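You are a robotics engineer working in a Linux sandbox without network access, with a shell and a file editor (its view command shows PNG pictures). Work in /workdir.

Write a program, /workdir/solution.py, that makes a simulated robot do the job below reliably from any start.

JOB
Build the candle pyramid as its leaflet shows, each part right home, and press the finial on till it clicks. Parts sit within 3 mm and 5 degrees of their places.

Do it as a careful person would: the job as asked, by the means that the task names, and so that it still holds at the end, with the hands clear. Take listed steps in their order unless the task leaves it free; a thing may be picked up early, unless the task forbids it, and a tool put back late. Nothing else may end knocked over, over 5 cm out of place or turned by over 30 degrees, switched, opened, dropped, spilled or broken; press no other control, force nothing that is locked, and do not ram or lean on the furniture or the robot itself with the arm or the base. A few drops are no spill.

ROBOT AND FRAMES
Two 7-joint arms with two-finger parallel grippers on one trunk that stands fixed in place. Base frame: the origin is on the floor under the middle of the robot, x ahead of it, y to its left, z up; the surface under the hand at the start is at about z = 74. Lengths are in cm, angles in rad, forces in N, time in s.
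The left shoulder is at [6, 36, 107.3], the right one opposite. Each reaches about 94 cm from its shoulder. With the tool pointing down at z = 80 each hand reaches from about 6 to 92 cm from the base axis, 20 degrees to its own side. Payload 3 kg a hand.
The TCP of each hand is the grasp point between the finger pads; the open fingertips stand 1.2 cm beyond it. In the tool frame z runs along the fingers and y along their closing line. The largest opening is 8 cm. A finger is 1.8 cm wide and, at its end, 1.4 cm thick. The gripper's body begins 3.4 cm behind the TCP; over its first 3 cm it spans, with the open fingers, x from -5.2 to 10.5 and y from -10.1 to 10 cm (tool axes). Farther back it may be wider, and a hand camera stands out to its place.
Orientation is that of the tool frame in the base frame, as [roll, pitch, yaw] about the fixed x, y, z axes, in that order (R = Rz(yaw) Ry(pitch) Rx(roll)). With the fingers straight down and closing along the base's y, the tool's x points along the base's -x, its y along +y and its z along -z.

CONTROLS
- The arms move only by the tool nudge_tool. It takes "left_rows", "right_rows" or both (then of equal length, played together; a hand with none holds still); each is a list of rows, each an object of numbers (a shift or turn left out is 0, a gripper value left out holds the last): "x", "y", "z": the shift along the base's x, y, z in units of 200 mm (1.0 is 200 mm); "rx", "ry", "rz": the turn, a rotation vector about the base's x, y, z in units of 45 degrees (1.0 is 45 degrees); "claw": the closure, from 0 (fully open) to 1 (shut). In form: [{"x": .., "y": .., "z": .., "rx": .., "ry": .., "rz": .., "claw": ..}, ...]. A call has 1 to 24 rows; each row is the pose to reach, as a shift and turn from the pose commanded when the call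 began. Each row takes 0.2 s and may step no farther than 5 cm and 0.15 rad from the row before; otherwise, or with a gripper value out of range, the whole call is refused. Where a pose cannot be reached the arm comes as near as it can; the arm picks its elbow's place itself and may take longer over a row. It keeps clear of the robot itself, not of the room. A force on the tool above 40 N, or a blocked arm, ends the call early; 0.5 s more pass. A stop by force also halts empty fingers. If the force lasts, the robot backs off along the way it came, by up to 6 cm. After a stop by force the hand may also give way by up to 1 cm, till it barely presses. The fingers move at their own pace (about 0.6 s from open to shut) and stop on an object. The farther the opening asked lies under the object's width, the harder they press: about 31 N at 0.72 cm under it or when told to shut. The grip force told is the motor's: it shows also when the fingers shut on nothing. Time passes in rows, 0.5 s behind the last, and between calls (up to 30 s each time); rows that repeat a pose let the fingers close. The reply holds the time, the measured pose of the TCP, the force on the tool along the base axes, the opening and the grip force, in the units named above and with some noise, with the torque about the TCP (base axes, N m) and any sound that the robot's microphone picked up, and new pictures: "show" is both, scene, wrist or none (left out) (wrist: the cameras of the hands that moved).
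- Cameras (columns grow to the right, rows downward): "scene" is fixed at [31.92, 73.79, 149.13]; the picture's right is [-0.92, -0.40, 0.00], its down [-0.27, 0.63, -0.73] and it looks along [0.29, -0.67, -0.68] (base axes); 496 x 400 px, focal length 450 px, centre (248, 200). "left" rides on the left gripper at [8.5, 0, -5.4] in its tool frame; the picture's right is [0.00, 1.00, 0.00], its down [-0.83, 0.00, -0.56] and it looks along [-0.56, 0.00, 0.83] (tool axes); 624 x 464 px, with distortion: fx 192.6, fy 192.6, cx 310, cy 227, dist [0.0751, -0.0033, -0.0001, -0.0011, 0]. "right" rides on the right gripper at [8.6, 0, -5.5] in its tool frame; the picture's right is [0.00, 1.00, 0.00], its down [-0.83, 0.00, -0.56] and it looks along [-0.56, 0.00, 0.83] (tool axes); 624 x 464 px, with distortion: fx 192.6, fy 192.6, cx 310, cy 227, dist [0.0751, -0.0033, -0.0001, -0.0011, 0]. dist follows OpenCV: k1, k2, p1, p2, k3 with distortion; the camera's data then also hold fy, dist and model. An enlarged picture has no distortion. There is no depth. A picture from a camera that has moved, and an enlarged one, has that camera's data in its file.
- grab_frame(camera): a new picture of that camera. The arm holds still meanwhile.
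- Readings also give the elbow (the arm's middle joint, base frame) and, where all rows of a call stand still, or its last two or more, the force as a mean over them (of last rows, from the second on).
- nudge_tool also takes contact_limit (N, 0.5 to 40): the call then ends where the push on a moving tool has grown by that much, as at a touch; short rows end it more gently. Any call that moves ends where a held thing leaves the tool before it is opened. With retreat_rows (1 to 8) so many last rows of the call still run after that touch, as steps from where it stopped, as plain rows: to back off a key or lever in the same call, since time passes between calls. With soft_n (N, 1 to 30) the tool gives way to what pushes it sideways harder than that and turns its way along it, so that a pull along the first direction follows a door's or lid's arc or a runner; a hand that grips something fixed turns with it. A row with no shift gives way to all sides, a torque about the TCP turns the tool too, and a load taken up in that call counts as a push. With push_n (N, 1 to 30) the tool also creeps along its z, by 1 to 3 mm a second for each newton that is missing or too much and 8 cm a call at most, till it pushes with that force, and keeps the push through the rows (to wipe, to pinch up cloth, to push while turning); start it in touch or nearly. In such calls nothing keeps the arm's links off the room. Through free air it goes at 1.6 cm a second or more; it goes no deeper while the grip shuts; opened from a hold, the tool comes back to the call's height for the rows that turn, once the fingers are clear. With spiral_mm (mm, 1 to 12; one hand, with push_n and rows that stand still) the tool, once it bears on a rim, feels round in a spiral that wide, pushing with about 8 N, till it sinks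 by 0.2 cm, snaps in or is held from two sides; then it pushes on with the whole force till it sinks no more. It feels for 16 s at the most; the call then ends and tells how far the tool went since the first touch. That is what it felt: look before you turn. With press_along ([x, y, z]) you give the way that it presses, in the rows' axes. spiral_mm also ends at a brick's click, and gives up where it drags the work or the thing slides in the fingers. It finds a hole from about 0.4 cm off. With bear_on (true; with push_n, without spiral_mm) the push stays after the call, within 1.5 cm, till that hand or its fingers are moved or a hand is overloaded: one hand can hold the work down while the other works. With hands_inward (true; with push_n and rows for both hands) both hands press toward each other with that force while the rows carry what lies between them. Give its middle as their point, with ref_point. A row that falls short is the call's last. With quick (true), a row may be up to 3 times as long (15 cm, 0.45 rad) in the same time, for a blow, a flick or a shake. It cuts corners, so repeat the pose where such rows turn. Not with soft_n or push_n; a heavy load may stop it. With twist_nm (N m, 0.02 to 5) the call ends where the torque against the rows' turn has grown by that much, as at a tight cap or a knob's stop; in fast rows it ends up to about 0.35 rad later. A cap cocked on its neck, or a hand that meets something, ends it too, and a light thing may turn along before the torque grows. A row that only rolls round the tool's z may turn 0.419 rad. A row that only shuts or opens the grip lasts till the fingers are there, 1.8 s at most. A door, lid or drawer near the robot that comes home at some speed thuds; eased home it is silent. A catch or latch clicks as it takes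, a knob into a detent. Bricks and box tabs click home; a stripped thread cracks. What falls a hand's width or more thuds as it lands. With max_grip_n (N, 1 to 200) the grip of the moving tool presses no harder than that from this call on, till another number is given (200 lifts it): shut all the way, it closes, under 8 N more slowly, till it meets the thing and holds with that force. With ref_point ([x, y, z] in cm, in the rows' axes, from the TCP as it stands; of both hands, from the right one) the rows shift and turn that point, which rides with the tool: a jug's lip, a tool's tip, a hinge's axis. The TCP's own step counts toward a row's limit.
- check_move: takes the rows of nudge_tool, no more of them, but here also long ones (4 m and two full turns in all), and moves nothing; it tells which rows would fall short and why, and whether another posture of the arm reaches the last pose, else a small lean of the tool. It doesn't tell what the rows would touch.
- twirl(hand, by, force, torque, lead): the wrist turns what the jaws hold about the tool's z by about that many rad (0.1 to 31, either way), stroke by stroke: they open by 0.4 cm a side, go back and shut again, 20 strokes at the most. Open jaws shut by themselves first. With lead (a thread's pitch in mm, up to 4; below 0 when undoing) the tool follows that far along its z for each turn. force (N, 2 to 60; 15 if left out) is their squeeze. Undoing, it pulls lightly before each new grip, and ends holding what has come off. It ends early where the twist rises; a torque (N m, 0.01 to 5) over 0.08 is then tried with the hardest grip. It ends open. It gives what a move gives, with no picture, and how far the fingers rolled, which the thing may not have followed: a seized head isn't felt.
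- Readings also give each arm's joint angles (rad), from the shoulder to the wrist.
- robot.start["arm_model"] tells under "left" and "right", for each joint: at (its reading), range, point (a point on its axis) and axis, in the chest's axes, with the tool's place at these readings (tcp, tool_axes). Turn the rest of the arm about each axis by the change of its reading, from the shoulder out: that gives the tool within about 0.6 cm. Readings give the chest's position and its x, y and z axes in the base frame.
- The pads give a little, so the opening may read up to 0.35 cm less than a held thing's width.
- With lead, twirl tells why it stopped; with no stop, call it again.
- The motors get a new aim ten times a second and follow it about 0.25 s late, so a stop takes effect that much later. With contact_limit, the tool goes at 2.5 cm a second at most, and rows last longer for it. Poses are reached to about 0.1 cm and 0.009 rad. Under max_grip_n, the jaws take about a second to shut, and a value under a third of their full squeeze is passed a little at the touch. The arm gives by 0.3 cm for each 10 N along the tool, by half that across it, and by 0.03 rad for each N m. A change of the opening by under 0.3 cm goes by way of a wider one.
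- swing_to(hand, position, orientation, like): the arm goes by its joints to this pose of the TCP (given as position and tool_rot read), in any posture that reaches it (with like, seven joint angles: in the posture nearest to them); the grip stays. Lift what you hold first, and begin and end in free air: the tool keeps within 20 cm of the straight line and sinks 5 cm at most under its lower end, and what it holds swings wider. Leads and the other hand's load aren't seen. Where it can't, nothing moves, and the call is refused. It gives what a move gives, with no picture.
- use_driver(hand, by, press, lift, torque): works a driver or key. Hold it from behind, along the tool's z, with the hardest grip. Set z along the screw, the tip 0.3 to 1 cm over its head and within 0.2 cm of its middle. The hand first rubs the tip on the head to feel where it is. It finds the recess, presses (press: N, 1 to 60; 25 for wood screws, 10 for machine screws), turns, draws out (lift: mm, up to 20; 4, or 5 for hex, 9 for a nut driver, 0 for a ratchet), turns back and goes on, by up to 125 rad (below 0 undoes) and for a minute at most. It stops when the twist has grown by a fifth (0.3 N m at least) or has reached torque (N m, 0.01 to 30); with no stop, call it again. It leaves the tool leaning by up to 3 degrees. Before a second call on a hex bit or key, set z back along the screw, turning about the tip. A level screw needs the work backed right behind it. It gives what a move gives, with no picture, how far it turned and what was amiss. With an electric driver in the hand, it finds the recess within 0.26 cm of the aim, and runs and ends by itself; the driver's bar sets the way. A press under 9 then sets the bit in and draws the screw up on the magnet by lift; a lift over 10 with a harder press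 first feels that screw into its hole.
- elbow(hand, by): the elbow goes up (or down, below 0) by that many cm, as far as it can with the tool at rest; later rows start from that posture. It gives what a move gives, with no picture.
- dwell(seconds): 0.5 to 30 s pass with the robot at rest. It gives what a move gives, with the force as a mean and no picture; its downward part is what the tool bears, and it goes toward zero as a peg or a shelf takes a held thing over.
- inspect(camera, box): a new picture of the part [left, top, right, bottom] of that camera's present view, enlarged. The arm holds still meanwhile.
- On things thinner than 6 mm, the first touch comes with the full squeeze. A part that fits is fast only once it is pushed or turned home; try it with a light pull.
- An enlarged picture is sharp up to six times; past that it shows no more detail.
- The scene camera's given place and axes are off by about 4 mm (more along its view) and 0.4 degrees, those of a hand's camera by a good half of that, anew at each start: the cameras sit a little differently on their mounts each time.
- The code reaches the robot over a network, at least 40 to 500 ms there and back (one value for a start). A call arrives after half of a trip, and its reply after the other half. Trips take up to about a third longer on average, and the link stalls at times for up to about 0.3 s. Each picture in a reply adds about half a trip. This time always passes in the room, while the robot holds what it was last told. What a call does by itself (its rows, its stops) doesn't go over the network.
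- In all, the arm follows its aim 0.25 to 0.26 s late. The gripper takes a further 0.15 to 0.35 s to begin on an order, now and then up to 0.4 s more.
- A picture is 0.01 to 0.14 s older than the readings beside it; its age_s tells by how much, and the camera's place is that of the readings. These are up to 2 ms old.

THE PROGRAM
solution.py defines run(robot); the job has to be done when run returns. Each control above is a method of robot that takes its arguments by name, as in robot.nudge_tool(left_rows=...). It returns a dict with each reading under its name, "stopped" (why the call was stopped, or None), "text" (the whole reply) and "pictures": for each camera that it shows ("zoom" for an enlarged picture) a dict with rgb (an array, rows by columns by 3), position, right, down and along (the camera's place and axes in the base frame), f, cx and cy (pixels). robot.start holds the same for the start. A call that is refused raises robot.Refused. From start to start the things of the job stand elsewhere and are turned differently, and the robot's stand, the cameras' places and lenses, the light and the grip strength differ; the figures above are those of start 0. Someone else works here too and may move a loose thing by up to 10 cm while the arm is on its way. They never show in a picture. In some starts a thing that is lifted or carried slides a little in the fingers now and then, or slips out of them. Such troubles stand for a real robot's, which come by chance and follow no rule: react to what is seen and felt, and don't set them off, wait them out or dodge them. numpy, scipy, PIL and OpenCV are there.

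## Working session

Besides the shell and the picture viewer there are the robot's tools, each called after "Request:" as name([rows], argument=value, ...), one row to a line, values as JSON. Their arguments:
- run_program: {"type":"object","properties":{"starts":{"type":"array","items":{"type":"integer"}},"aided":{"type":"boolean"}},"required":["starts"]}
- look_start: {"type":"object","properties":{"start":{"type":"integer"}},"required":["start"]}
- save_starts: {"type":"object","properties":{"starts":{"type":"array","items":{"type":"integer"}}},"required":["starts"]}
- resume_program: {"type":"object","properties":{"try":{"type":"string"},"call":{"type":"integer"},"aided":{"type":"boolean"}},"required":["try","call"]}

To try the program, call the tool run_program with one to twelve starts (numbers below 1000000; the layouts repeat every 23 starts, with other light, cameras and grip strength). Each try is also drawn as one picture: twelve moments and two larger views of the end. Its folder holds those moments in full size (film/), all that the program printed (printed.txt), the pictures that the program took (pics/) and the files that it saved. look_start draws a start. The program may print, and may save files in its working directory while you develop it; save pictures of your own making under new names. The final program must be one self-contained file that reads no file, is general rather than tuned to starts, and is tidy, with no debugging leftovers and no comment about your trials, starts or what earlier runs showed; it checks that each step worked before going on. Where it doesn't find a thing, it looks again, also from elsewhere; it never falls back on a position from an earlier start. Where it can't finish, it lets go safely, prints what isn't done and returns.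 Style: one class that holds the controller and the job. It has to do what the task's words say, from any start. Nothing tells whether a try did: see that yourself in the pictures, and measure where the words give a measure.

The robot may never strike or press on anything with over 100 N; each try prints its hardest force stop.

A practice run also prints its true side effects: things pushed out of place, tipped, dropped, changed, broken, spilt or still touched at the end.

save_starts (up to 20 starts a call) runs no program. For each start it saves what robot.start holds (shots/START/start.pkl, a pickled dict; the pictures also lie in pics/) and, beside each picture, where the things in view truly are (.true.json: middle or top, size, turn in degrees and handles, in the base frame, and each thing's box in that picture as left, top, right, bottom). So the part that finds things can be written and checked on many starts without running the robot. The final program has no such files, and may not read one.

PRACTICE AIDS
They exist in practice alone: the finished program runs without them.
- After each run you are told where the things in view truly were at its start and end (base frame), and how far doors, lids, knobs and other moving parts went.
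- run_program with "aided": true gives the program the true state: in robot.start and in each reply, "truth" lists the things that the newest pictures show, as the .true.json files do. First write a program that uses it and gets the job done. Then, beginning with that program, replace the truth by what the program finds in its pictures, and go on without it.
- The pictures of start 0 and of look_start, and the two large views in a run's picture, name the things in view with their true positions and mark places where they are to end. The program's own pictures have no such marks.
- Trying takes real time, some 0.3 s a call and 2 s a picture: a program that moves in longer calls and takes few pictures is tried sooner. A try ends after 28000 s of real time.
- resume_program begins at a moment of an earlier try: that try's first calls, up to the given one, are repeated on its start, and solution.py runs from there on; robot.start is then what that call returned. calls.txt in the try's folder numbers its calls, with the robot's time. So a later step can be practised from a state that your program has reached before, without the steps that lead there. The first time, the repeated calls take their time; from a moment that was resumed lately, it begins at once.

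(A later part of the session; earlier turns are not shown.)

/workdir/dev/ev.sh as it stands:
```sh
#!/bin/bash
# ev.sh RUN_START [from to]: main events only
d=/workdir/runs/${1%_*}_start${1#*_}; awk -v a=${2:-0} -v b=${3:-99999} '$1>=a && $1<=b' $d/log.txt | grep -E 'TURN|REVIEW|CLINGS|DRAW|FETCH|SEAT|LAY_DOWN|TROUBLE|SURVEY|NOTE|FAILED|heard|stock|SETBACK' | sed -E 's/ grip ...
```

```bash
cd /workdir; cat src/80_builder.py src/82_survey.py
```

```text
# ---------------------------------------------------------------- the controller and the job
# How far a fit may shift (cm) and turn (rad) a thing.
FLAT, LOOSE = (1, 1, .05, .003, .003, .1), (.5, .5, .2, .1, .1, .2)
SEATED, HELD = (.2, .2, .05, .015, .015, .06), (.3, .1, .3, .03, .15, .03)
FOUND, SURE = 0.3, 0.55     # the score of a fit that counts, and of one that needs no second search
HIDDEN = 0.3                # the share of one full view below which a thing counts as hidden
EASY, HANDY = 11, 6         # the cost of a move, and of taking a part, that needs no alternative
REGRIP, AWKWARD = 6, 7      # the cost of laying a part down on the way, and of a grip that does not suit its lie
TURNING = 2.5               # the cost of turning the turntable
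MOST_MOVES, MOST_SETBACKS = 120, 14
TOUCH = 5                   # the force (N) that ends a careful move
SQUEEZE = 0.55              # by how much (cm) the opening asked of the jaws lies under a held part's width


class Builder:
    """Moves the arms, keeps track of the things on the table and builds the pyramid."""

    def __init__(self, robot):
        self.robot = robot
        self.arms = [make_arm(name, robot.start) for name in ('left', 'right')]
        self.things, self.calibrated, self.surveys, self.moves, self.clicks = [], False, 0, 0, 0
        self.ground, self.table = TABLE_HEIGHT, np.ones(MAP_SHAPE, bool)
        self.clutter = np.full(MAP_SHAPE, TABLE_HEIGHT + 20, np.float32)
        self.read(robot.start)

    # ------------------------------------------------------------ what is known
    def other(self, arm):
        return self.arms[arm is self.arms[0]]

    def all_of(self, *kinds):
        return [thing for thing in self.things if any(thing.kind is kind for kind in kinds)]

    def loose(self, *kinds):
        return [thing for thing in self.all_of(*kinds) if thing.seat is None]

    def riders(self, carrier):
        return [thing for thing in self.things if thing.kind.carrier is carrier.kind and thing.seat is not None]

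    def carrier(self, kind):
        return self.all_of(kind.carrier)[0]

    def holder(self, thing):
        return next((arm for arm in self.arms if arm.load is thing), None)

    def centre(self):
        return self.all_of(BASE)[0].place[:3, 3]

    def bodies(self, *without):
        return [(thing.kind.shape, thing.place) for thing in self.things if not any(thing is w for w in without)]

    def heights(self, *without):
        """The height map of all that isn't held."""
        return np.maximum(self.clutter, height_map(self.bodies(*without, *[a.load for a in self.arms]), self.ground))

    def room(self, *without):
        return make_room(self.heights(*without))

    # ------------------------------------------------------------ moving
    def read(self, reply):
        self.clicks += 'click' in reply.get('text', '')
        for arm in self.arms:
            arm.reading = tool_pose(arm.name, reply)
            arm.tool = shifted(arm.reading, arm.bias + arm.shift)
            arm.joints, arm.opening = np.array(reply[f'{arm.name}_joint angles']), reply[f'{arm.name}_width']
            if arm.load:
                arm.load.place = arm.tool @ inverse(arm.grip.tool)
        return reply

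    def command(self, arm, steps, opening=None, **options):
        """One call with rows of a shift (cm) and a turn (rad) each; notices when a held part is lost."""
        claw = {} if opening is None else {'claw': 1 - opening / FULL_OPENING}
        steps = steps / np.repeat([20, np.pi / 4], 3)
        rows = [dict(zip(('x', 'y', 'z', 'rx', 'ry', 'rz'), step), **claw) for step in steps.tolist()]
        reply = self.read(self.robot.nudge_tool(**{f'{arm.name}_rows': rows}, **options))
        for hand in self.arms:
            if hand.load and (reply[f'{hand.name}_gripper_force'] < 3 or 'left the tool' in str(reply['stopped'])):
                thing, hand.load = hand.load, None
                self.forget(thing)
                raise RuntimeError(f'the {thing.kind.name} slipped out of the fingers')
        return reply

    def stay(self, arm, rows, opening=None, **options):
        return self.command(arm, np.zeros((rows, 6)), opening, **options)

    def nudge(self, arm, poses, opening=None, **options):
        """Leads the tool through the poses in one call. The arm lands a little off at random, so only half of
        its last small miss is made up for."""
        steps = np.c_[poses[:, :3, 3] - arm.tool[:3, 3] + arm.play, turn_of(poses @ inverse(arm.tool))]
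        reply = self.command(arm, steps, opening, **options)
        miss = arm.tool[:3, 3] - poses[-1, :3, 3]
        arm.play = 0.5 * miss * (length(miss) < 0.2 and not reply['stopped'])
        return reply

    def follow(self, arm, poses, opening=None, **options):
        """Leads the tool through any number of poses; tells whether a touch that was asked for ended the move."""
        skip = 1
        while len(poses):
            poses = np.concatenate([paced(np.array([arm.tool, poses[0]]), 4.5), poses[1:]])
            rows = poses[:24]
            if self.nudge(arm, rows, opening, **options)['stopped']:
                if 'contact_limit' in options:
                    return True
                raise RuntimeError(f'the {arm.name} arm was stopped on its way')
            misses = length(rows[:, :3, 3] - arm.tool[:3, 3]) + 10 * turn_between(rows, arm.tool)
            if misses[-1] < 2.5:
                poses = poses[24:]
            elif skip > 4:
                raise RuntimeError(f'the {arm.name} arm fell short of its aim')
            else:
                poses, skip = poses[min(misses.argmin() + 1 + skip, len(poses) - 1):], 2 * skip
        return False

    def move(self, arm, target, pace, opening=None, **options):
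        return self.follow(arm, paced(np.array([arm.tool, target]), pace), opening, **options)

    def feel(self, arm, target, pace=0.5):
        """Moves the tool towards the target till it touches something; tells how far (cm) it stays short."""
        self.move(arm, target, pace, contact_limit=TOUCH)
        return length(arm.tool[:3, 3] - target[:3, 3])

    def balls(self, arm):
        return all_balls(arm, arm.tool[None], arm.joints[None])

    def travel(self, arm, target, opening=None, ask_way=True):
        """Takes the tool over the things to the target, or to as near above it as leaves room all round."""
        room, other = self.room(), self.other(arm)
        points = np.vstack([finger_skin(max(arm.opening, opening or 0)), BODY_SKIN])
        if arm.load:
            points = np.vstack([points, moved(inverse(arm.grip.tool), skin(arm.load.kind.shape, 0.8))])
        ways = []
        for path in routes(arm, target, points, room, low=bool(arm.load)):
            joints, strain = solve_arm(arm, path)
            balls = all_balls(arm, path, joints)
            gaps = ball_gaps(balls, self.balls(other))
            blocked = gaps.min() < min(1.5, gaps[0] - 0.5)
            cost = length(np.diff(path[:, :3, 3], axis=0)).sum() / 15 + np.minimum(strain, 30).mean() + 4 * blocked
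            cost += np.sum(headroom(room.arm[1], balls[:, len(HAND_BALLS):]) < 0)
            cost += np.sum(headroom(room.travel, spread_over(path, points)) < -1)
            if arm.load:
                spots = path[:, :3, 3]
                cost += np.mean(spots[:, 2]) / 3 + 8 * np.mean(~height_at(self.table, spots))
                cost += 8 * np.mean(length((spots - self.centre())[:, :2]) < 13)
            ways.append(Record(cost=cost, path=path, blocked=blocked))
        way = min(ways, key=cost_of)
        if way.blocked and ask_way:
            self.park(other)
            return self.travel(arm, target, opening, False)
        self.follow(arm, paced(np.concatenate([[arm.tool], way.path]), 2.6 if arm.load else 3.5), opening)
        self.straighten(arm, headroom(room.travel, moved(arm.tool, points)))

    def straighten(self, arm, clearance):
        """Brings the arm back to the posture that its moves are planned for, if it has strayed from it."""
        (joints,), (strain,) = solve_arm(arm, arm.reading[None])
        stray = np.abs(joints - arm.joints)[:3].max()
        if strain < np.inf and stray > 0.3:
            if clearance > 4 + 6 * stray and not arm.load:
                self.read(self.robot.swing_to(
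                    hand=arm.name, position=arm.reading[:3, 3].tolist(), like=joints.tolist(),
                    orientation=Rotation.from_matrix(arm.reading[:3, :3]).as_euler('xyz').tolist()))
            else:
                self.read(self.robot.elbow(hand=arm.name, by=30))

    def park(self, arm):
        self.travel(arm, pointing((46, 42 * arm.side, self.ground + 32)), ask_way=False)

    # ------------------------------------------------------------ looking
    def snap(self, arm, point, radius):
        """An enlarged picture of the ball round the point from the arm's camera."""
        lens = arm.lens
        local = moved(inverse(arm.tool @ lens.mount), point)
        depth = max(local[2], 1)
        rays = np.clip(local[:2] / depth + np.outer([-1, 1], lens.size / lens.size[1] * radius / depth), -1.6, 1.6)
        squares = np.square(rays.mean(0)).sum()
        corners = lens.centre + lens.f * rays * (1 + lens.dist[0] * squares + lens.dist[1] * squares ** 2)
        half = np.maximum(np.ptp(corners, axis=0), lens.size / 6) / 2
        box = np.clip(corners.mean(0), 20, lens.size - 20) + np.outer([-1, 1], half)
        reply = self.robot.inspect(camera=arm.name, box=np.clip(box, 0, lens.size).astype(int).ravel().tolist())
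        picture = reply['pictures']['zoom']
        view = Record(arm=arm, reading=arm.reading, given=camera_pose(picture), f=picture['f'],
                      centre=np.array([picture['cx'], picture['cy']]), codes=None, ridges=None, surface=None,
                      image=cv2.GaussianBlur(np.uint8(picture['rgb']), (0, 0), 0.8),
                      hands=[body for a in self.arms for body in hand_bodies(a.tool, a.opening)])
        view.place = shifted(view.given @ arm.correction, arm.shift)
        mark_known([view], [])
        return view

    def snap_both(self, point, radius):
        return [self.snap(arm, point, radius) for arm in self.arms]

    def sound(self, point):
        """A picture from above the point that also holds, from a second one beside it, the heights that it shows."""
        arm = self.arms[bool(point[1] < 0)]
        self.travel(arm, pointing((*point[:2], self.ground + 26)))
        view = self.snap(arm, point, 16)
        self.move(arm, shifted(arm.tool, (0, -5 * arm.side, 0)), 2.5)
        view.surface = surface_heights(view, self.snap(arm, point, 16), self.ground)
        return view

    def overview(self):
        """Pictures of the whole table from above; each survey takes them from other places."""
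        views, swerve = [], (0, -0.9, 0.9)[self.surveys % 3]
        self.surveys += 1
        for arm in self.arms:
            for x, y in (54, 16), (80, 14), (78, 42), (54, 46):
                spot = np.array([x + 3 * swerve, y * arm.side - 4 * swerve, self.ground])
                self.travel(arm, pointing(spot + 33 * UP, swerve * arm.side), None if arm.load else FULL_OPENING)
                views.append(self.snap(arm, spot + 3 * UP, 22))
        return views

    def side_views(self, height, radius):
        """Pictures from four sides of the ball at that height over the base."""
        point = self.centre() + height * UP
        views, eyes = [], [point + UP]
        for arm in self.arms * 2:
            self.take_post(arm, point, eyes, self.balls(self.other(arm)))
            views.append(self.snap(arm, point, radius))
            eyes.append(views[-1].place[:3, 3])
        return views

    def take_post(self, arm, point, eyes, keep_off, sights=np.zeros((0, 3)), bodies=()):
        """Brings the arm's camera to where it sees the point across the other eyes' lines of sight, with little
        of the sights hidden by the bodies, and stays clear of the balls; tells whether there is such a place."""
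        room, points = self.room(), np.vstack([finger_skin(FULL_OPENING), BODY_SKIN])
        tools = np.concatenate([[arm.tool], viewpoints(point, (25, 34), (20, 34, 50))])
        joints, costs = solve_arm(arm, tools)
        balls, cameras = all_balls(arm, tools, joints), tools @ arm.lens.mount
        gaps, lines = ball_gaps(balls, keep_off), point - cameras[:, :3, 3]
        rays = np.einsum('ni,nij->nj', unit(lines), cameras[:, :3, :3])
        costs += 4 * ((unit(lines) @ unit(point - np.array(eyes)).T) ** 4).sum(1) + length(lines) / 15
        costs += 3 * np.square(np.maximum(0, 1 - gaps / 14)) + 0.25 * np.abs(joints - arm.joints).max(1)
        costs[1:] += 0.7
        costs[(gaps < 3) | (rays[:, 2] < 0.72) | (rays[:, 1] > 0.1) | (rays[:, 1] < -0.55)
              | (headroom(room.travel, spread_over(tools, points)) < 0)
              | (headroom(room.arm[1], balls[:, len(HAND_BALLS):]) < 0)] = np.inf
        best, least = None, np.inf
        for k in np.argsort(costs)[:40]:
            if costs[k] < least:
                cost = costs[k] + 5 * hidden(sights, cameras[k, :3, 3], bodies).sum() / max(len(sights), 1)
                best, least = (k, cost) if cost < least else (best, least)
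        if best:
            self.travel(arm, tools[best], FULL_OPENING)
        return best is not None

    # ------------------------------------------------------------ surveying the table
    def floor(self, ceiling=3.3):
        """The height map of the low things on which others may rest."""
        low = [(t.kind.shape, t.place) for t in self.all_of(BASE, CANDLE_TRAY, VANE_TRAY, TURNTABLE)]
        return cv2.erode(height_map(low, self.ground, self.ground + ceiling), disc(0.3))

    def free_fit(self, kind, start, views, others):
        """A fit of a thing that is neither held nor seated; all but the parts stand flat on the table."""
        spreads = LOOSE if kind.carrier else FLAT
        if spreads is FLAT:
            start = pose((*start[:2, 3], self.ground), heading(start) * UP)
        return judged_fit(kind.shape, start, views, others, spreads, reach=0.4 + 0.03 * kind.shape.radius)

    def adopt(self, kind, starts, views):
        """Takes the starts that fit the views well as things of that kind, as many as are missing."""
        fits = [self.free_fit(kind, start, views, self.bodies()) for start in starts]
        for fit in sorted(fits, key=lambda f: -f.score):
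            points = moved(fit.place, kind.shape.faces[few(len(kind.shape.faces), 60), 0])
            shared = max([np.mean(shape_distance(shape, moved(inverse(place), points)) < 0.35)
                          for shape, place in self.bodies() if shape is kind.shape or shape.radius < 10], default=0)
            if fit.score > FOUND and shared < 0.4 and self.missing(kind):
                self.things.append(Record(kind=kind, place=fit.place, seat=None, aside=False))

    def missing(self, kind):
        return kind.count - len(self.all_of(kind))

    def search(self, kind, views, area):
        """Looks for the missing things of a kind: in their rack first, then all over the area."""
        self.adopt(kind, self.slot_places(kind), views)
        if self.missing(kind):
            mark_known(views, self.bodies())
            count = self.missing(kind)
            if kind.material == FELT:
                starts = tray_guesses(kind, views, self.ground, self.table)
            else:
                starts = guesses(kind, views, self.floor(), area, 9 + 3 * count)[:2 + 2 * count]
            self.adopt(kind, starts, views)

    def take_stock(self, views):
        """Finds the things that are missing in the views, and maps whatever else lies on the table."""
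        for kind in VANE_TRAY, CANDLE_TRAY, LEAFLET, TURNTABLE:
            if self.missing(kind):
                self.search(kind, views, self.table)
        mark_known(views, self.bodies())
        heaps = cv2.morphologyEx(np.uint8(clutter_map(views, self.ground, self.table) > self.ground), cv2.MORPH_OPEN,
                                 disc(4.5))
        area = cv2.dilate(np.uint8(self.table), np.ones((41, 41))) > heaps
        for kind in CANDLE, PILLAR, BAR, VANE, HUB, TREE, TOADSTOOL, ACORN, FINIAL:
            if self.missing(kind):
                self.search(kind, views, area)
        mark_known(views, self.bodies())
        self.clutter = clutter_map(views, self.ground, self.table)

    def first_look(self, views):
        """Finds the table and the base, and calibrates the cameras on the base: from afar, then from near."""
        for arm in self.arms:
            arm.tone = table_tone([view for view in views if view.arm is arm])
        self.things, self.table = [], table_cells(views, self.ground)
        self.search(BASE, views, self.table)
        if self.missing(BASE):
            raise RuntimeError('the base is not in sight')
        base = self.things[0]
        base.place = calibrate(self.arms, views, base.place)
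        self.take_stock(views)
        views += self.side_views(3, 11)
        base.place = calibrate(self.arms, views, base.place)
        self.ground, self.calibrated = base.place[2, 3], True
        for arm in self.arms:
            self.stay(arm, 1)

    def find_base(self, views):
        """Finds the base again, wherever it now stands with all that sits on it."""
        base = self.all_of(BASE)[0]
        if not self.refit(base, views):
            mark_known(views, [])
            fits = [self.free_fit(BASE, start, views, [])
                    for start in guesses(BASE, views, height_map([], self.ground), self.table, 12)[:4]]
            fit = max(fits, key=lambda f: f.score, default=None)
            if not fit or fit.score < FOUND / 2:
                raise RuntimeError('the base is not in sight')
            self.relocate(base, min(fit.place, fit.place @ spin(np.pi), key=lambda p: turn_between(p, base.place)))

    def review(self, things, views):
        """Measures the things anew, forgets those that are gone and notes which parts sit home."""
        for thing in things:
            if not self.refit(thing, views):
                self.forget(thing)
            elif thing.kind.carrier:
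                self.note_seat(thing, 1 if thing.seat is None else 2)

    def survey(self):
        """Looks the table over and brings all that is known up to date; where a part lies close to an unknown
        thing, it also takes that thing's heights."""
        views = self.overview()
        if not self.calibrated:
            self.first_look(views)
        self.find_base(views)
        if self.riders(self.all_of(BASE)[0]):
            views += self.side_views(9, 12)
        self.review([thing for thing in self.in_order()[1:] if not self.holder(thing)], views)
        self.take_stock(views)
        for thing in self.in_order():
            if thing.kind.carrier and thing.seat is None and not self.holder(thing):
                self.note_seat(thing)
        near, sounded = cv2.dilate(self.clutter, np.ones((81, 81))), []
        for point in [moved(thing.place, thing.kind.shape.middle) for thing in self.loose(*STEPS)]:
            if height_at(near, point) > self.ground + 4 and all(length(point - other) > 9 for other in sounded):
                sounded.append(point)
                views.append(self.sound(point))
        if sounded:
            mark_known(views, self.bodies())
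            self.clutter = clutter_map(views, self.ground, self.table)

    # ------------------------------------------------------------ keeping track
    def in_order(self):
        return [thing for kind in (BASE, CANDLE_TRAY, VANE_TRAY, LEAFLET, *STEPS) for thing in self.all_of(kind)]

    def forget(self, thing):
        self.things = [t for t in self.things if t is not thing]
        for rider in self.riders(thing):
            rider.seat = None

    def relocate(self, thing, place):
        """Notes a new pose of a thing and of all that sits on it."""
        for rider in self.riders(thing):
            self.relocate(rider, place @ inverse(thing.place) @ rider.place)
        thing.place = place
        arm = self.holder(thing)
        if arm:
            arm.grip = Record(tool=inverse(place) @ arm.tool, width=arm.grip.width, cost=0)

    def find_spin(self, thing, views):
        """Finds how far the turntable or the hub has spun, by its pegs or sockets and the parts on them, from
        the views that show them all; in doubt it has not spun."""
        key = moved(thing.place, thing.kind.key.edges[:, 0])
        views = [view for view in views if in_picture(view, pixels_of(view, key)[0]).all()]
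        riders = [rider for rider in self.riders(thing) if length(rider.kind.seats[0][:2, 3]) > 0]
        angles = np.linspace(-0.5, 0.5, 181) * (2 * np.pi if riders else thing.kind.period)
        turns = np.array([thing.place @ spin(angle) @ inverse(thing.place) for angle in angles])
        mark_known(views, [], [(arm.load.kind.shape, arm.load.place) for arm in self.arms if arm.load])
        scores = likeness(thing.kind.key, turns @ thing.place, views, 0.12) + 0.01
        scores += sum(likeness(rider.kind.shape, turns @ rider.place, views, 0.3) for rider in riders)
        best = np.argmax(scores * (1 + 0.2 * np.exp(-np.square(angles / 0.15))))
        for body in thing, *riders:
            body.place = turns[best] @ body.place

    def refit(self, thing, views, about=None):
        """Measures a thing anew near its last pose; tells whether it is there, as a seated one is while hidden."""
        kind, arm = thing.kind, self.holder(thing)
        if thing.seat is not None and kind.key:
            self.find_spin(thing, views)
        others = self.bodies(thing)

        def fitted(start):
            if arm:
                return judged_fit(kind.shape, start, views, others, HELD, arm.tool)
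            if thing.seat is not None:
                return judged_fit(kind.shape, start, views, others, SEATED, thing.place if about is None else about)
            return self.free_fit(kind, start, views, others)

        first, *starts = rolls_in_jaws(arm) if arm and kind is VANE else [thing.place]
        fit = fitted(first)
        if fit.score < (SURE if kind.carrier else FOUND) and thing.seat is None:
            mark_known(views, others)
            for start in starts + polished(kind, np.array([first] * 5), views, 1.2)[:2]:
                second = fitted(start)
                fit = second if second.score > fit.score + 0.05 else fit
        if fit.score > (FOUND if thing.seat is None and not arm else FOUND / 2):
            self.relocate(thing, fit.place)
            return True
        return thing.seat is not None and fit.shown < HIDDEN

    def must_refit(self, thing, views, about=None):
        if not self.refit(thing, views, about):
            raise RuntimeError(f'the {thing.kind.name} is not where it was expected')

    def note_seat(self, thing, leniency=1.0):
        """Notes whether a part sits right home, and on which seat."""
        kind, thing.seat = thing.kind, None
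        if not any(carrier.kind is BASE or carrier.seat is not None for carrier in self.all_of(kind.carrier)):
            return
        for seat in self.free_seats(kind):
            homes = self.carrier(kind).place @ kind.seats[seat] @ kind.aspects[kind.aspect_costs <= ALIKE]
            home = homes[turn_between(homes, thing.place).argmin()]
            turn = angle_between(home[:3, 2], thing.place[:3, 2]) if is_round(kind) else turn_between(home, thing.place)
            off = moved(thing.place - home, kind.shape.middle * is_round(kind))
            if length(off / (0.4, 0.4, 0.25)) < leniency and turn < 0.11 * leniency:
                thing.seat = seat
                if kind is not VANE:
                    self.relocate(thing, seated_pose(kind, home, thing.place))
```

```bash
cd /workdir; cat src/84_moves.py; cat dev/trace.py
```

```text
    # ------------------------------------------------------------ choosing the next move
    def free_seats(self, kind):
        return [seat for seat in range(len(kind.seats)) if all(thing.seat != seat for thing in self.all_of(kind))]

    def seat_places(self, kind):
        return [self.carrier(kind).place @ kind.seats[seat] for seat in self.free_seats(kind)]

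    def slot_places(self, kind):
        return [tray.place @ slot for tray in self.all_of(kind.tray) for slot in kind.slots]

    def stands_fast(self, thing):
        """Whether the part sits in a seat or a rack, where the jaws must not turn it."""
        return thing.seat is not None or any(length((slot - thing.place)[:3, 3]) < 0.6
                                             for slot in self.slot_places(thing.kind))

    def takings(self, thing, heights):
        """The part's grips in batches, each with the cost, aspect and skew of taking it by arm and grip."""
        kind, holder, fast = thing.kind, self.holder(thing), self.stands_fast(thing)
        if holder:
            costs = np.where([[arm is holder] for arm in self.arms], 0, np.inf)
            yield Record(grips=[holder.grip], costs=costs, aspects=np.zeros((2, 1), int), skews=np.zeros((2, 1)))
            return
        own = height_map([(kind.shape, thing.place)], 0)
        if np.sum((own > 0) & (heights > own + 1)) > 40:
            return
        room = make_room(heights)
        ways = [Record(cost=0, room=room, most=ALIKE if fast else np.inf, skew=0.0)]
        if kind is VANE and not fast:
            around = make_room(np.maximum(heights, own))
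            ways += [Record(cost=AWKWARD * np.sqrt(abs(skew)), room=around, most=np.inf, skew=skew)
                     for skew in free_skews(kind, thing.place, heights)]
        elif kind is VANE and thing.seat is None:
            ways.append(Record(cost=AWKWARD, room=room, most=DRAWN, skew=0.0))
        for first in range(0, len(grips_of(kind)), 8):
            grips = grips_of(kind)[first:first + 8]
            costs = np.full((2, len(grips)), np.inf)
            aspects, skews = np.zeros(costs.shape, int), np.zeros(costs.shape)
            for way in ways:
                if costs.min() > way.cost + 2:
                    cost, aspect = (a[:, 0] for a in handling(self.arms, way.room, kind, [thing.place], grips, way.most, way.skew))
                    better = cost + way.cost < costs
                    costs[better], aspects[better], skews[better] = cost[better] + way.cost, aspect[better], way.skew
            yield Record(grips=grips, costs=costs + [grip.cost for grip in grips], aspects=aspects, skews=skews)

    def take_cost(self, thing, without=(), extra=()):
        """The cost of taking the part, were some things gone and some bodies added."""
        cost = np.inf
        for batch in self.takings(thing, np.maximum(self.heights(thing, *without), height_map(extra, self.ground))):
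            cost = min(cost, batch.costs.min())
            if cost < max(HANDY, batch.grips[-1].cost):
                break
        return cost

    def best_move(self, thing, heights, places, onward=0.0, seats=None):
        """The cheapest arm and grip to take the part to one of the places, each with the cost that is still to
        come there; a held part keeps its grip."""
        kind, room, best = thing.kind, make_room(heights), Record(cost=np.inf)
        for batch in self.takings(thing, heights) if len(places) else ():
            if batch.costs.min() < best.cost:
                puts, put = handling(self.arms, room, kind, places, batch.grips, 0 if seats else np.inf)
                costs = batch.costs[:, None] + puts + np.reshape(onward, (-1, 1))
                a, p, g = np.unravel_index(costs.argmin(), costs.shape)
                if costs[a, p, g] < best.cost:
                    best = Record(cost=costs[a, p, g], thing=thing, arm=self.arms[a], grip=batch.grips[g],
                                  aspect=kind.aspects[batch.aspects[a, g]], skew=batch.skews[a, g],
                                  rest=places[p], goal=places[p] @ kind.aspects[put[a, p, g]], seat=seats and seats[p])
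            if batch.grips[-1].cost + 1.5 > best.cost:
                break
        return best

    def move_home(self, thing):
        kind, arm = thing.kind, self.holder(thing)
        places = [] if arm and is_wedged(arm) else self.seat_places(kind)
        return Record(**vars(self.best_move(thing, self.heights(thing), places, seats=self.free_seats(kind))), aside=False)

    def move_aside(self, thing, due=False):
        """A move to an open spot; for a part that is due, to where another grip can take it home."""
        kind, heights = thing.kind, self.heights(thing)
        room, places = make_room(heights), resting_places(kind, heights, self.table, self.centre())
        if not places:
            return Record(cost=np.inf)
        grips = [grip for grip in grips_of(kind) if grip.cost < 3.5]
        regrips = handling(self.arms, room, kind, places, grips)[0] + [grip.cost for grip in grips]
        onward = np.array([[3 * abs(grip.tool[2, 0]) for grip in grips]])
        if due:
            onward = handling(self.arms, room, kind, self.seat_places(kind), grips, 0)[0].min(1)
        for _ in range(3):
            values = REGRIP + (regrips + onward[:, None]).min((0, 2))
            onward = np.minimum(onward, (regrips + values[:, None]).min(1))
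        return Record(**vars(self.best_move(thing, heights, places, values)), aside=not due)

    def move_on(self, things):
        """The cheapest move that brings one of the parts home or, if that is hard, to where it is gripped anew."""
        best = Record(cost=np.inf)
        for plan, thing in itertools.product((self.move_home, lambda t: self.move_aside(t, due=True)), things):
            if best.cost > EASY and self.take_cost(thing) < best.cost:
                best = min(best, plan(thing), key=cost_of)
        return best

    def turning(self, figures):
        """The turn of the turntable that best helps one of the figures home."""
        thing, grip, best = self.all_of(TURNTABLE)[0], grips_of(TURNTABLE)[0], Record(cost=np.inf)
        start, room = thing.place, self.room(thing)
        for angle in np.radians([45, -45, 90, -90, 135, -135]):
            self.relocate(thing, start @ spin(angle))
            onward = self.move_on(figures).cost + TURNING + 0.2 * abs(angle)
            self.relocate(thing, start)
            tools = np.array([start @ spin(a) @ TURNTABLE.aspects @ grip.tool for a in np.linspace(0, angle, 6)])
            costs = onward + reach_costs(self.arms, room, tools, TURNTABLE.opening).max(1)
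            a, k = np.unravel_index(costs.argmin(), costs.shape)
            best = min(best, Record(cost=costs[a, k], thing=thing, arm=self.arms[a], grip=grip, skew=0.0, angle=angle,
                                    aspect=TURNTABLE.aspects[k]), key=cost_of)
        return best

    def clearing(self, thing):
        """A move that takes away one of the parts that shut this one in."""
        if self.take_cost(thing) < np.inf:
            return Record(cost=np.inf)
        middle = moved(thing.place, thing.kind.shape.middle)
        near = [t for t in self.all_of(*STEPS) if t is not thing and (t.seat is None or t.kind is VANE)]
        near = sorted(near, key=lambda t: length((moved(t.place, t.kind.shape.hull) - middle)[:, :2]).min())[:8]
        for count in 1, 2, 3:
            for blockers in itertools.combinations(near[:9 - count], count):
                if self.take_cost(thing, blockers) < np.inf:
                    return min(map(self.move_aside, blockers), key=cost_of)
        return Record(cost=np.inf)

    def next_move(self, kinds):
        """The next move towards seating a part of those kinds; the parts nearest to the pyramid go first, and
        a part that the seated one would shut in is taken out of the way before."""
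        def distance(thing):
            return length((moved(thing.place, thing.kind.mark) - self.centre())[:2])

        held = [arm.load for arm in self.arms if arm.load]
        things = held or sorted(self.loose(*kinds), key=distance)
        if not things:
            raise RuntimeError(f'no {kinds[0].name} is in sight')
        if held and (held[0].aside or held[0].kind.number != kinds[0].number):
            return self.move_aside(held[0])
        best = self.move_on(things)
        if held:
            return best
        if best.cost > HANDY and kinds[0].number == TREE.number:
            turning = self.turning(things)
            if turning.cost < best.cost:
                return turning
        if best.cost == np.inf:
            return min(map(self.clearing, things), key=cost_of)
        loose = self.loose(*STEPS)
        for thing in loose if best.seat is not None else ():
            if thing is not best.thing and not thing.aside and distance(thing) < 30:
                later = self.take_cost(thing, loose, [(best.thing.kind.shape, best.goal)])
                if later > HANDY and later > self.take_cost(thing, loose) + 2:
                    clearing = min(self.move_aside(thing), self.clearing(thing), key=cost_of)
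                    if clearing.cost < np.inf:
                        return clearing
        return best


import pickle, time, traceback, warnings
warnings.filterwarnings('ignore',message='Gimbal')
LIMIT=2100
def _show(T): return '(%.2f %.2f %.2f | %.1f %.1f %.1f)'%(*T[:3,3],*np.degrees(Rotation.from_matrix(T[:3,:3]).as_euler('xyz')))
_judged=judged_fit; _FITS=[]
def judged_fit(*a,**k):
    f=_judged(*a,**k); _FITS.append(f); return f
class Traced(Builder):
    def __init__(s,robot):
        s.f=open('log.txt','w'); s.d=open('fits.pkl','wb'); s.t=0; s.n=0; s.calls=0; s.fits=0; s.brief=[]; s.quiet=False; super().__init__(robot)
    def log(s,*a): print('%6.1f c%d'%(s.t,s.calls),*a,file=s.f,flush=True)
    def read(s,r):
        s.t=r['t']; s.calls+=r is not s.robot.start; return super().read(r)
    def attempt(s,action):
        if s.t>LIMIT: raise SystemError('time')
        def logged():
            try: action()
            except Exception as e:
                s.log('SETBACK',repr(e)[:200]); s.stuck=getattr(s,'stuck',[])+[sum(t.seat is not None for t in s.things)]
                if len(s.stuck)>3 and s.stuck[-1]<=s.stuck[-4]: raise SystemError('stuck')
                raise
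        return super().attempt(logged)
    def advance(s):
        if s.t>LIMIT: raise SystemError('time')
        super().advance()
    def straighten(s,arm,c):
        old=arm.joints; n=s.calls; super().straighten(arm,c)
        if s.calls>n: s.log('   straighten',arm.name,'%.1f'%c,np.round(old,1),np.round(arm.joints,1))
    def clings(s,arm,thing):
        r=super().clings(arm,thing)
        if r: s.log('  CLINGS',thing.kind.name)
        return r
    def sound(s,p): s.log('  sound',np.round(p)); return super().sound(p)
    def find_spin(s,thing,views):
        old=thing.place; super().find_spin(thing,views); s.log('  spin',thing.kind.name,'%.1f'%np.degrees(wrapped(heading(thing.place)-heading(old))))
    def draw_in(s,*a): s.log('  DRAW'); super().draw_in(*a)
    def command(s,arm,steps,opening=None,**o):
        rob=s.robot; s.last=None
        class Spy:
            def nudge_tool(_,**k): s.last=rob.nudge_tool(**k); return s.last
            def __getattr__(_,n): return getattr(rob,n)
        s.robot=Spy()
        try: return super().command(arm,steps,opening,**o)
        finally:
            s.robot=rob; r=s.last
            if r:
                extra=[l[:200] for l in r['text'].split('\n') if l.strip() and not l.startswith(('left_','right_','chest','t:','left joints','right joints'))]
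                extra=['TOUCH'+l[14:18] if 'as much as was asked' in l else l for l in extra]
                if extra or (o and set(o)!={'contact_limit'}) or (opening and len(steps)==2 and not steps.any()): s.log('   cmd',arm.name[0],len(steps),o,_show(arm.tool),'F',r[arm.name+'_force'],'w',arm.opening,r[arm.name+'_gripper_force'],*extra)
    def snap(s,*a):
        v=super().snap(*a); v.index=s.n; s.n+=1; s.calls+=1; return v
    def state(s): return dict(things=[(t.kind.name,t.place,t.seat) for t in s.things],ground=s.ground,arms=[dict(tool=a.tool,opening=a.opening,joints=a.joints,tone=a.tone,correction=a.correction,shift=a.shift,bias=a.bias,load=[k for k,t in enumerate(s.things) if t is a.load],grip=a.grip and (a.grip.tool,a.grip.width)) for a in s.arms])
    def dump(s,what,views,**k):
        pickle.dump(dict(what=what,t=s.t,**s.state(),views=[dict(index=v.index,arm=v.arm.name,place=v.place,given=v.given,reading=v.reading,f=v.f,centre=v.centre,hands=[(0 if h is FINGER else 1 if h is PALM else 2,p) for h,p in v.hands]) for v in views],**k),s.d); s.d.flush(); s.fits+=1
    def refit(s,thing,views,about=None):
        s.dump('refit',views,thing=[k for k,t in enumerate(s.things) if t is thing][0],about=about); old=thing.place; _FITS.clear(); ok=super().refit(thing,views,about)
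        s.log('  fit#%d'%(s.fits-1),thing.kind.name,'held' if s.holder(thing) else 'loose' if thing.seat is None else 'seated','OK' if ok else 'FAILED',['%.2f/%.2f'%(f.score,f.quality) for f in _FITS],np.round(_FITS[0].qualities,2),'sh %.1f'%_FITS[0].shown,'d',np.round(thing.place[:3,3]-old[:3,3],2),np.round(np.degrees(turn_of(thing.place@inverse(old))),1),_show(thing.place))
        return ok
    def take_stock(s,views):
        s.dump('stock',views); super().take_stock(views); s.log('stock#%d'%(s.fits-1),'missing',[k.name for k in (BASE,VANE_TRAY,CANDLE_TRAY,LEAFLET,*STEPS) if s.missing(k)])
    def survey(s):
        s.log('SURVEY'); super().survey()
        for t in s.things: s.log('    ',t.kind.name,t.seat,_show(t.place))
        for a in s.arms: s.log('    cal',_show(a.correction),np.round(a.shift,2),np.round(a.bias,2))
        pickle.dump(dict(things=[(t.kind.name,t.place) for t in s.things],seats=[t.seat for t in s.things],clutter=s.clutter,table=s.table),open('lay%d.pkl'%s.surveys,'wb'))
    def act(s,name,m):
        s.log(name.upper(),m.thing.kind.name,m.arm.name,'cost %.1f'%m.cost,'seat',m.seat,'aside' if m.aside else '','grip',_show(m.grip.tool),'skew %.2f'%m.skew,'asp',_show(m.aspect)[16:],'goal',_show(m.goal),'cpu %.0f'%time.process_time())
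        try: getattr(Builder,name)(s,m)
        except Exception as e: s.log('TROUBLE',repr(e)); raise
    def turn(s,m): s.log('TURN',m.arm.name,'%.0f cost %.1f'%(np.degrees(m.angle),m.cost)); super().turn(m)
    def review(s,*a): s.log('REVIEW'); super().review(*a)
    def fetch(s,m): s.act('fetch',m)
    def seat(s,m): s.act('seat',m)
    def lay_down(s,m): s.act('lay_down',m)
    def note_seat(s,thing,*a):
        old=thing.place; was=thing.seat; super().note_seat(thing,*a)
        if was is None and thing.seat is None and length((old[:3,3]-s.centre())[:2])>12: return
        if not a or thing.seat is None and was is not None: s.log('  NOTE',thing.kind.name,thing.seat,'off',np.round(old[:3,3]-thing.place[:3,3],2),'%.1f deg'%np.degrees(turn_between(old,thing.place)))
    def bring(s,arm,place,*a):
        r=super().bring(arm,place,*a)
        s.log('   bring',a,'rest',np.round((arm.load.place-place)[:3,3],2),'%.1f deg'%np.degrees(turn_between(arm.load.place,place))); return r
    def take_post(s,arm,point,*a):
        ok=super().take_post(arm,point,*a); s.log('   post',arm.name,ok,np.round((arm.tool@arm.lens.mount)[:3,3]-point),np.round(arm.joints,1)); return ok
    def travel(s,arm,target,*a,**k):
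        super().travel(arm,target,*a,**k); s.log('   travel',arm.name,_show(arm.tool),np.round(arm.joints,1),'planned',np.round(solve_arm(arm,arm.tool[None])[0][0],1))
def run(robot):
    b=Traced(robot)
    try: b.build()
    except SystemError as e: print('CUT',e)
    except Exception: print(traceback.format_exc()[-400:]); b.log(traceback.format_exc())
    print('t %.0f cpu %.0f'%(b.t,time.process_time()))
```

```bash
cd /workdir; for s in 60 62 65 61; do echo == $s; grep -c . runs/021_start$s/log.txt; grep -i -E 'heard|click' runs/021_start$s/log.txt | cut -c1-220 | tail -4; tail -3 runs/021_start$s/printed.txt; done; dev/ev.sh 021_55 | tail -40
```

```text
== 60
650
 990.6 c619    cmd l 13 {'contact_limit': 5} (65.82 5.07 95.27 | -179.9 -0.6 -17.0) F [0.3, -1.1, 0.3] w 2.09 21.5 heard: snap TOUCH 13 
The pyramid is built.
t 1030 cpu 142
== 62
770
1171.2 c698    cmd l 13 {'contact_limit': 5} (64.64 6.52 95.02 | -178.5 -13.7 156.1) F [0.3, 0.4, 1.2] w 2.08 19.3 heard: snap TOUCH 13 
Setback: the finial is not where it was expected
The pyramid is built.
t 1212 cpu 197
== 65
771
1269.9 c717    cmd r 13 {'contact_limit': 5} (75.79 11.22 95.15 | -180.0 -18.1 32.9) F [0.0, 0.3, 3.3] w 2.07 13.2 heard: snap
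1280.4 c722    cmd r 2 {} (75.94 11.34 95.04 | -179.8 -19.2 32.8) F [0.6, -1.3, 0.5] w 3.45 0.0 heard: pop
Setback: the pillar slipped out of the fingers
The pyramid is built.
t 1314 cpu 210
== 61
733
1090.6 c670    cmd r 14 {'contact_limit': 5} (66.01 0.22 95.30 | 179.6 18.4 -5.5) F [-0.1, -0.7, 0.0] w 2.08 17.1 heard: snap TOUCH 14 
1101.0 c675    cmd r 2 {} (66.33 0.23 94.94 | 179.7 17.7 -5.6) F [-0.7, 0.6, 0.8] w 3.58 0.0 heard: pop
Setback: the turntable is not where it was expected
The pyramid is built.
t 1129 cpu 175
 509.8   NOTE candle 0 off [-0.04  0.35  0.02] 3.5 deg
 509.8 FETCH candle left cost 0.0 seat 3  goal (59.37 10.47 76.52 | 0.0 0.0 -74.9)
 528.9 SEAT candle left cost 0.0 seat 3  goal (59.37 10.47 76.52 | 0.0 -0.0 -29.9)
 558.6   NOTE candle 3 off [-0.06  0.09  0.02] 1.3 deg
 558.6 FETCH pillar left cost 0.0 seat 1  goal (66.02 12.80 74.99 | 0.1 0.0 44.9)
 576.4 SEAT pillar left cost 0.0 seat 1  goal (66.02 12.80 74.99 | 0.1 0.0 44.9)
 598.2   NOTE pillar 1 off [ 0.03 -0.04 -0.  ] 0.3 deg
 598.2 FETCH pillar left cost 0.0 seat 0  goal (65.96 -2.75 74.96 | 0.0 0.1 -45.0)
 619.2 SEAT pillar left cost 0.0 seat 0  goal (65.96 -2.75 74.96 | -0.1 0.0 -135.0)
 639.5   NOTE pillar 0 off [ 0.03  0.03 -0.03] 0.2 deg
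 639.5 FETCH bridge bar right cost 1.6 seat 0  goal (66.00 4.94 87.34 | 0.1 -0.0 90.0)
 658.4 SEAT bridge bar right cost 1.2 seat 0  goal (66.00 4.94 87.34 | 0.1 -0.0 90.0)
 693.9   NOTE bridge bar 0 off [-0.01 -0.03 -0.03] 0.3 deg
 693.9 FETCH hub left cost 1.3 seat 0  goal (66.06 5.03 90.48 | -0.0 0.0 -16.5)
 717.0 SEAT hub left cost 0.0 seat 0  goal (66.06 5.03 90.48 | -0.0 -0.0 -106.5)
 742.8   NOTE hub 0 off [ 0.04 -0.    0.05] 0.1 deg
 742.8 FETCH vane right cost 1.8 seat 0  goal (65.44 2.98 92.37 | -0.0 0.1 -106.6)
 758.2 SEAT vane right cost 0.0 seat 0  goal (65.44 2.98 92.37 | -0.0 0.1 -106.6)
 783.5   NOTE vane 0 off [0. 0. 0.] 0.0 deg
 783.5 FETCH vane right cost 2.0 seat 4  goal (64.62 6.41 92.41 | -1.8 -0.6 133.6)
 798.0 SEAT vane right cost 1.2 seat 5  goal (64.06 4.50 92.34 | -1.4 1.2 -166.4)
 819.3   NOTE vane 5 off [0. 0. 0.] 0.0 deg
 819.3 FETCH vane right cost 2.0 seat 2  goal (67.91 5.39 92.47 | 1.2 -1.7 12.8)
 835.4 SEAT vane right cost 1.2 seat 1  goal (67.32 3.48 92.40 | 2.1 0.2 -47.2)
 840.0   fit#170 hub seated FAILED ['0.01/0.07'] [0.06 0.08] sh 1.2 d [0. 0. 0.] [  0.9   1.  -38. ] (66.00 5.00 90.61 | -0.5 2.0 
 840.0 TROUBLE ('the hub is not where it was expected')
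 840.0 SETBACK ('the hub is not where it was expected')
 840.0 LAY_DOWN vane right cost 11.8 seat None aside goal (70.04 -22.53 76.03 | -16.0 8.0 -135.0)
 856.3   CLINGS vane
 859.6   CLINGS vane
 863.1   CLINGS vane
 869.4 SURVEY
 893.1   fit#172 base loose FAILED ['0.04/0.13', '0.15/0.27', '0.12/0.25'] [0.03 0.19 0.12 0.18 0.07] sh 3.1 d [0. 0. 0.] [ 0. -0.
 893.1 SETBACK ('the base is not in sight')
 893.1 SURVEY
 923.7   fit#173 base loose FAILED ['0.04/0.11', '0.07/0.16', '0.07/0.16'] [0.   0.   0.08 0.13 0.12] sh 1.0 d [0. 0. 0.] [ 0. -0.
 923.7 SETBACK ('the base is not in sight')
 923.7 SURVEY
 952.3   fit#174 base loose FAILED ['0.04/0.13', '0.06/0.16', '0.07/0.19'] [0.13 0.03 0.14 0.12 0.2 ] sh 2.1 d [0. 0. 0.] [ 0. -0.
 952.3 SETBACK ('the base is not in sight')
```

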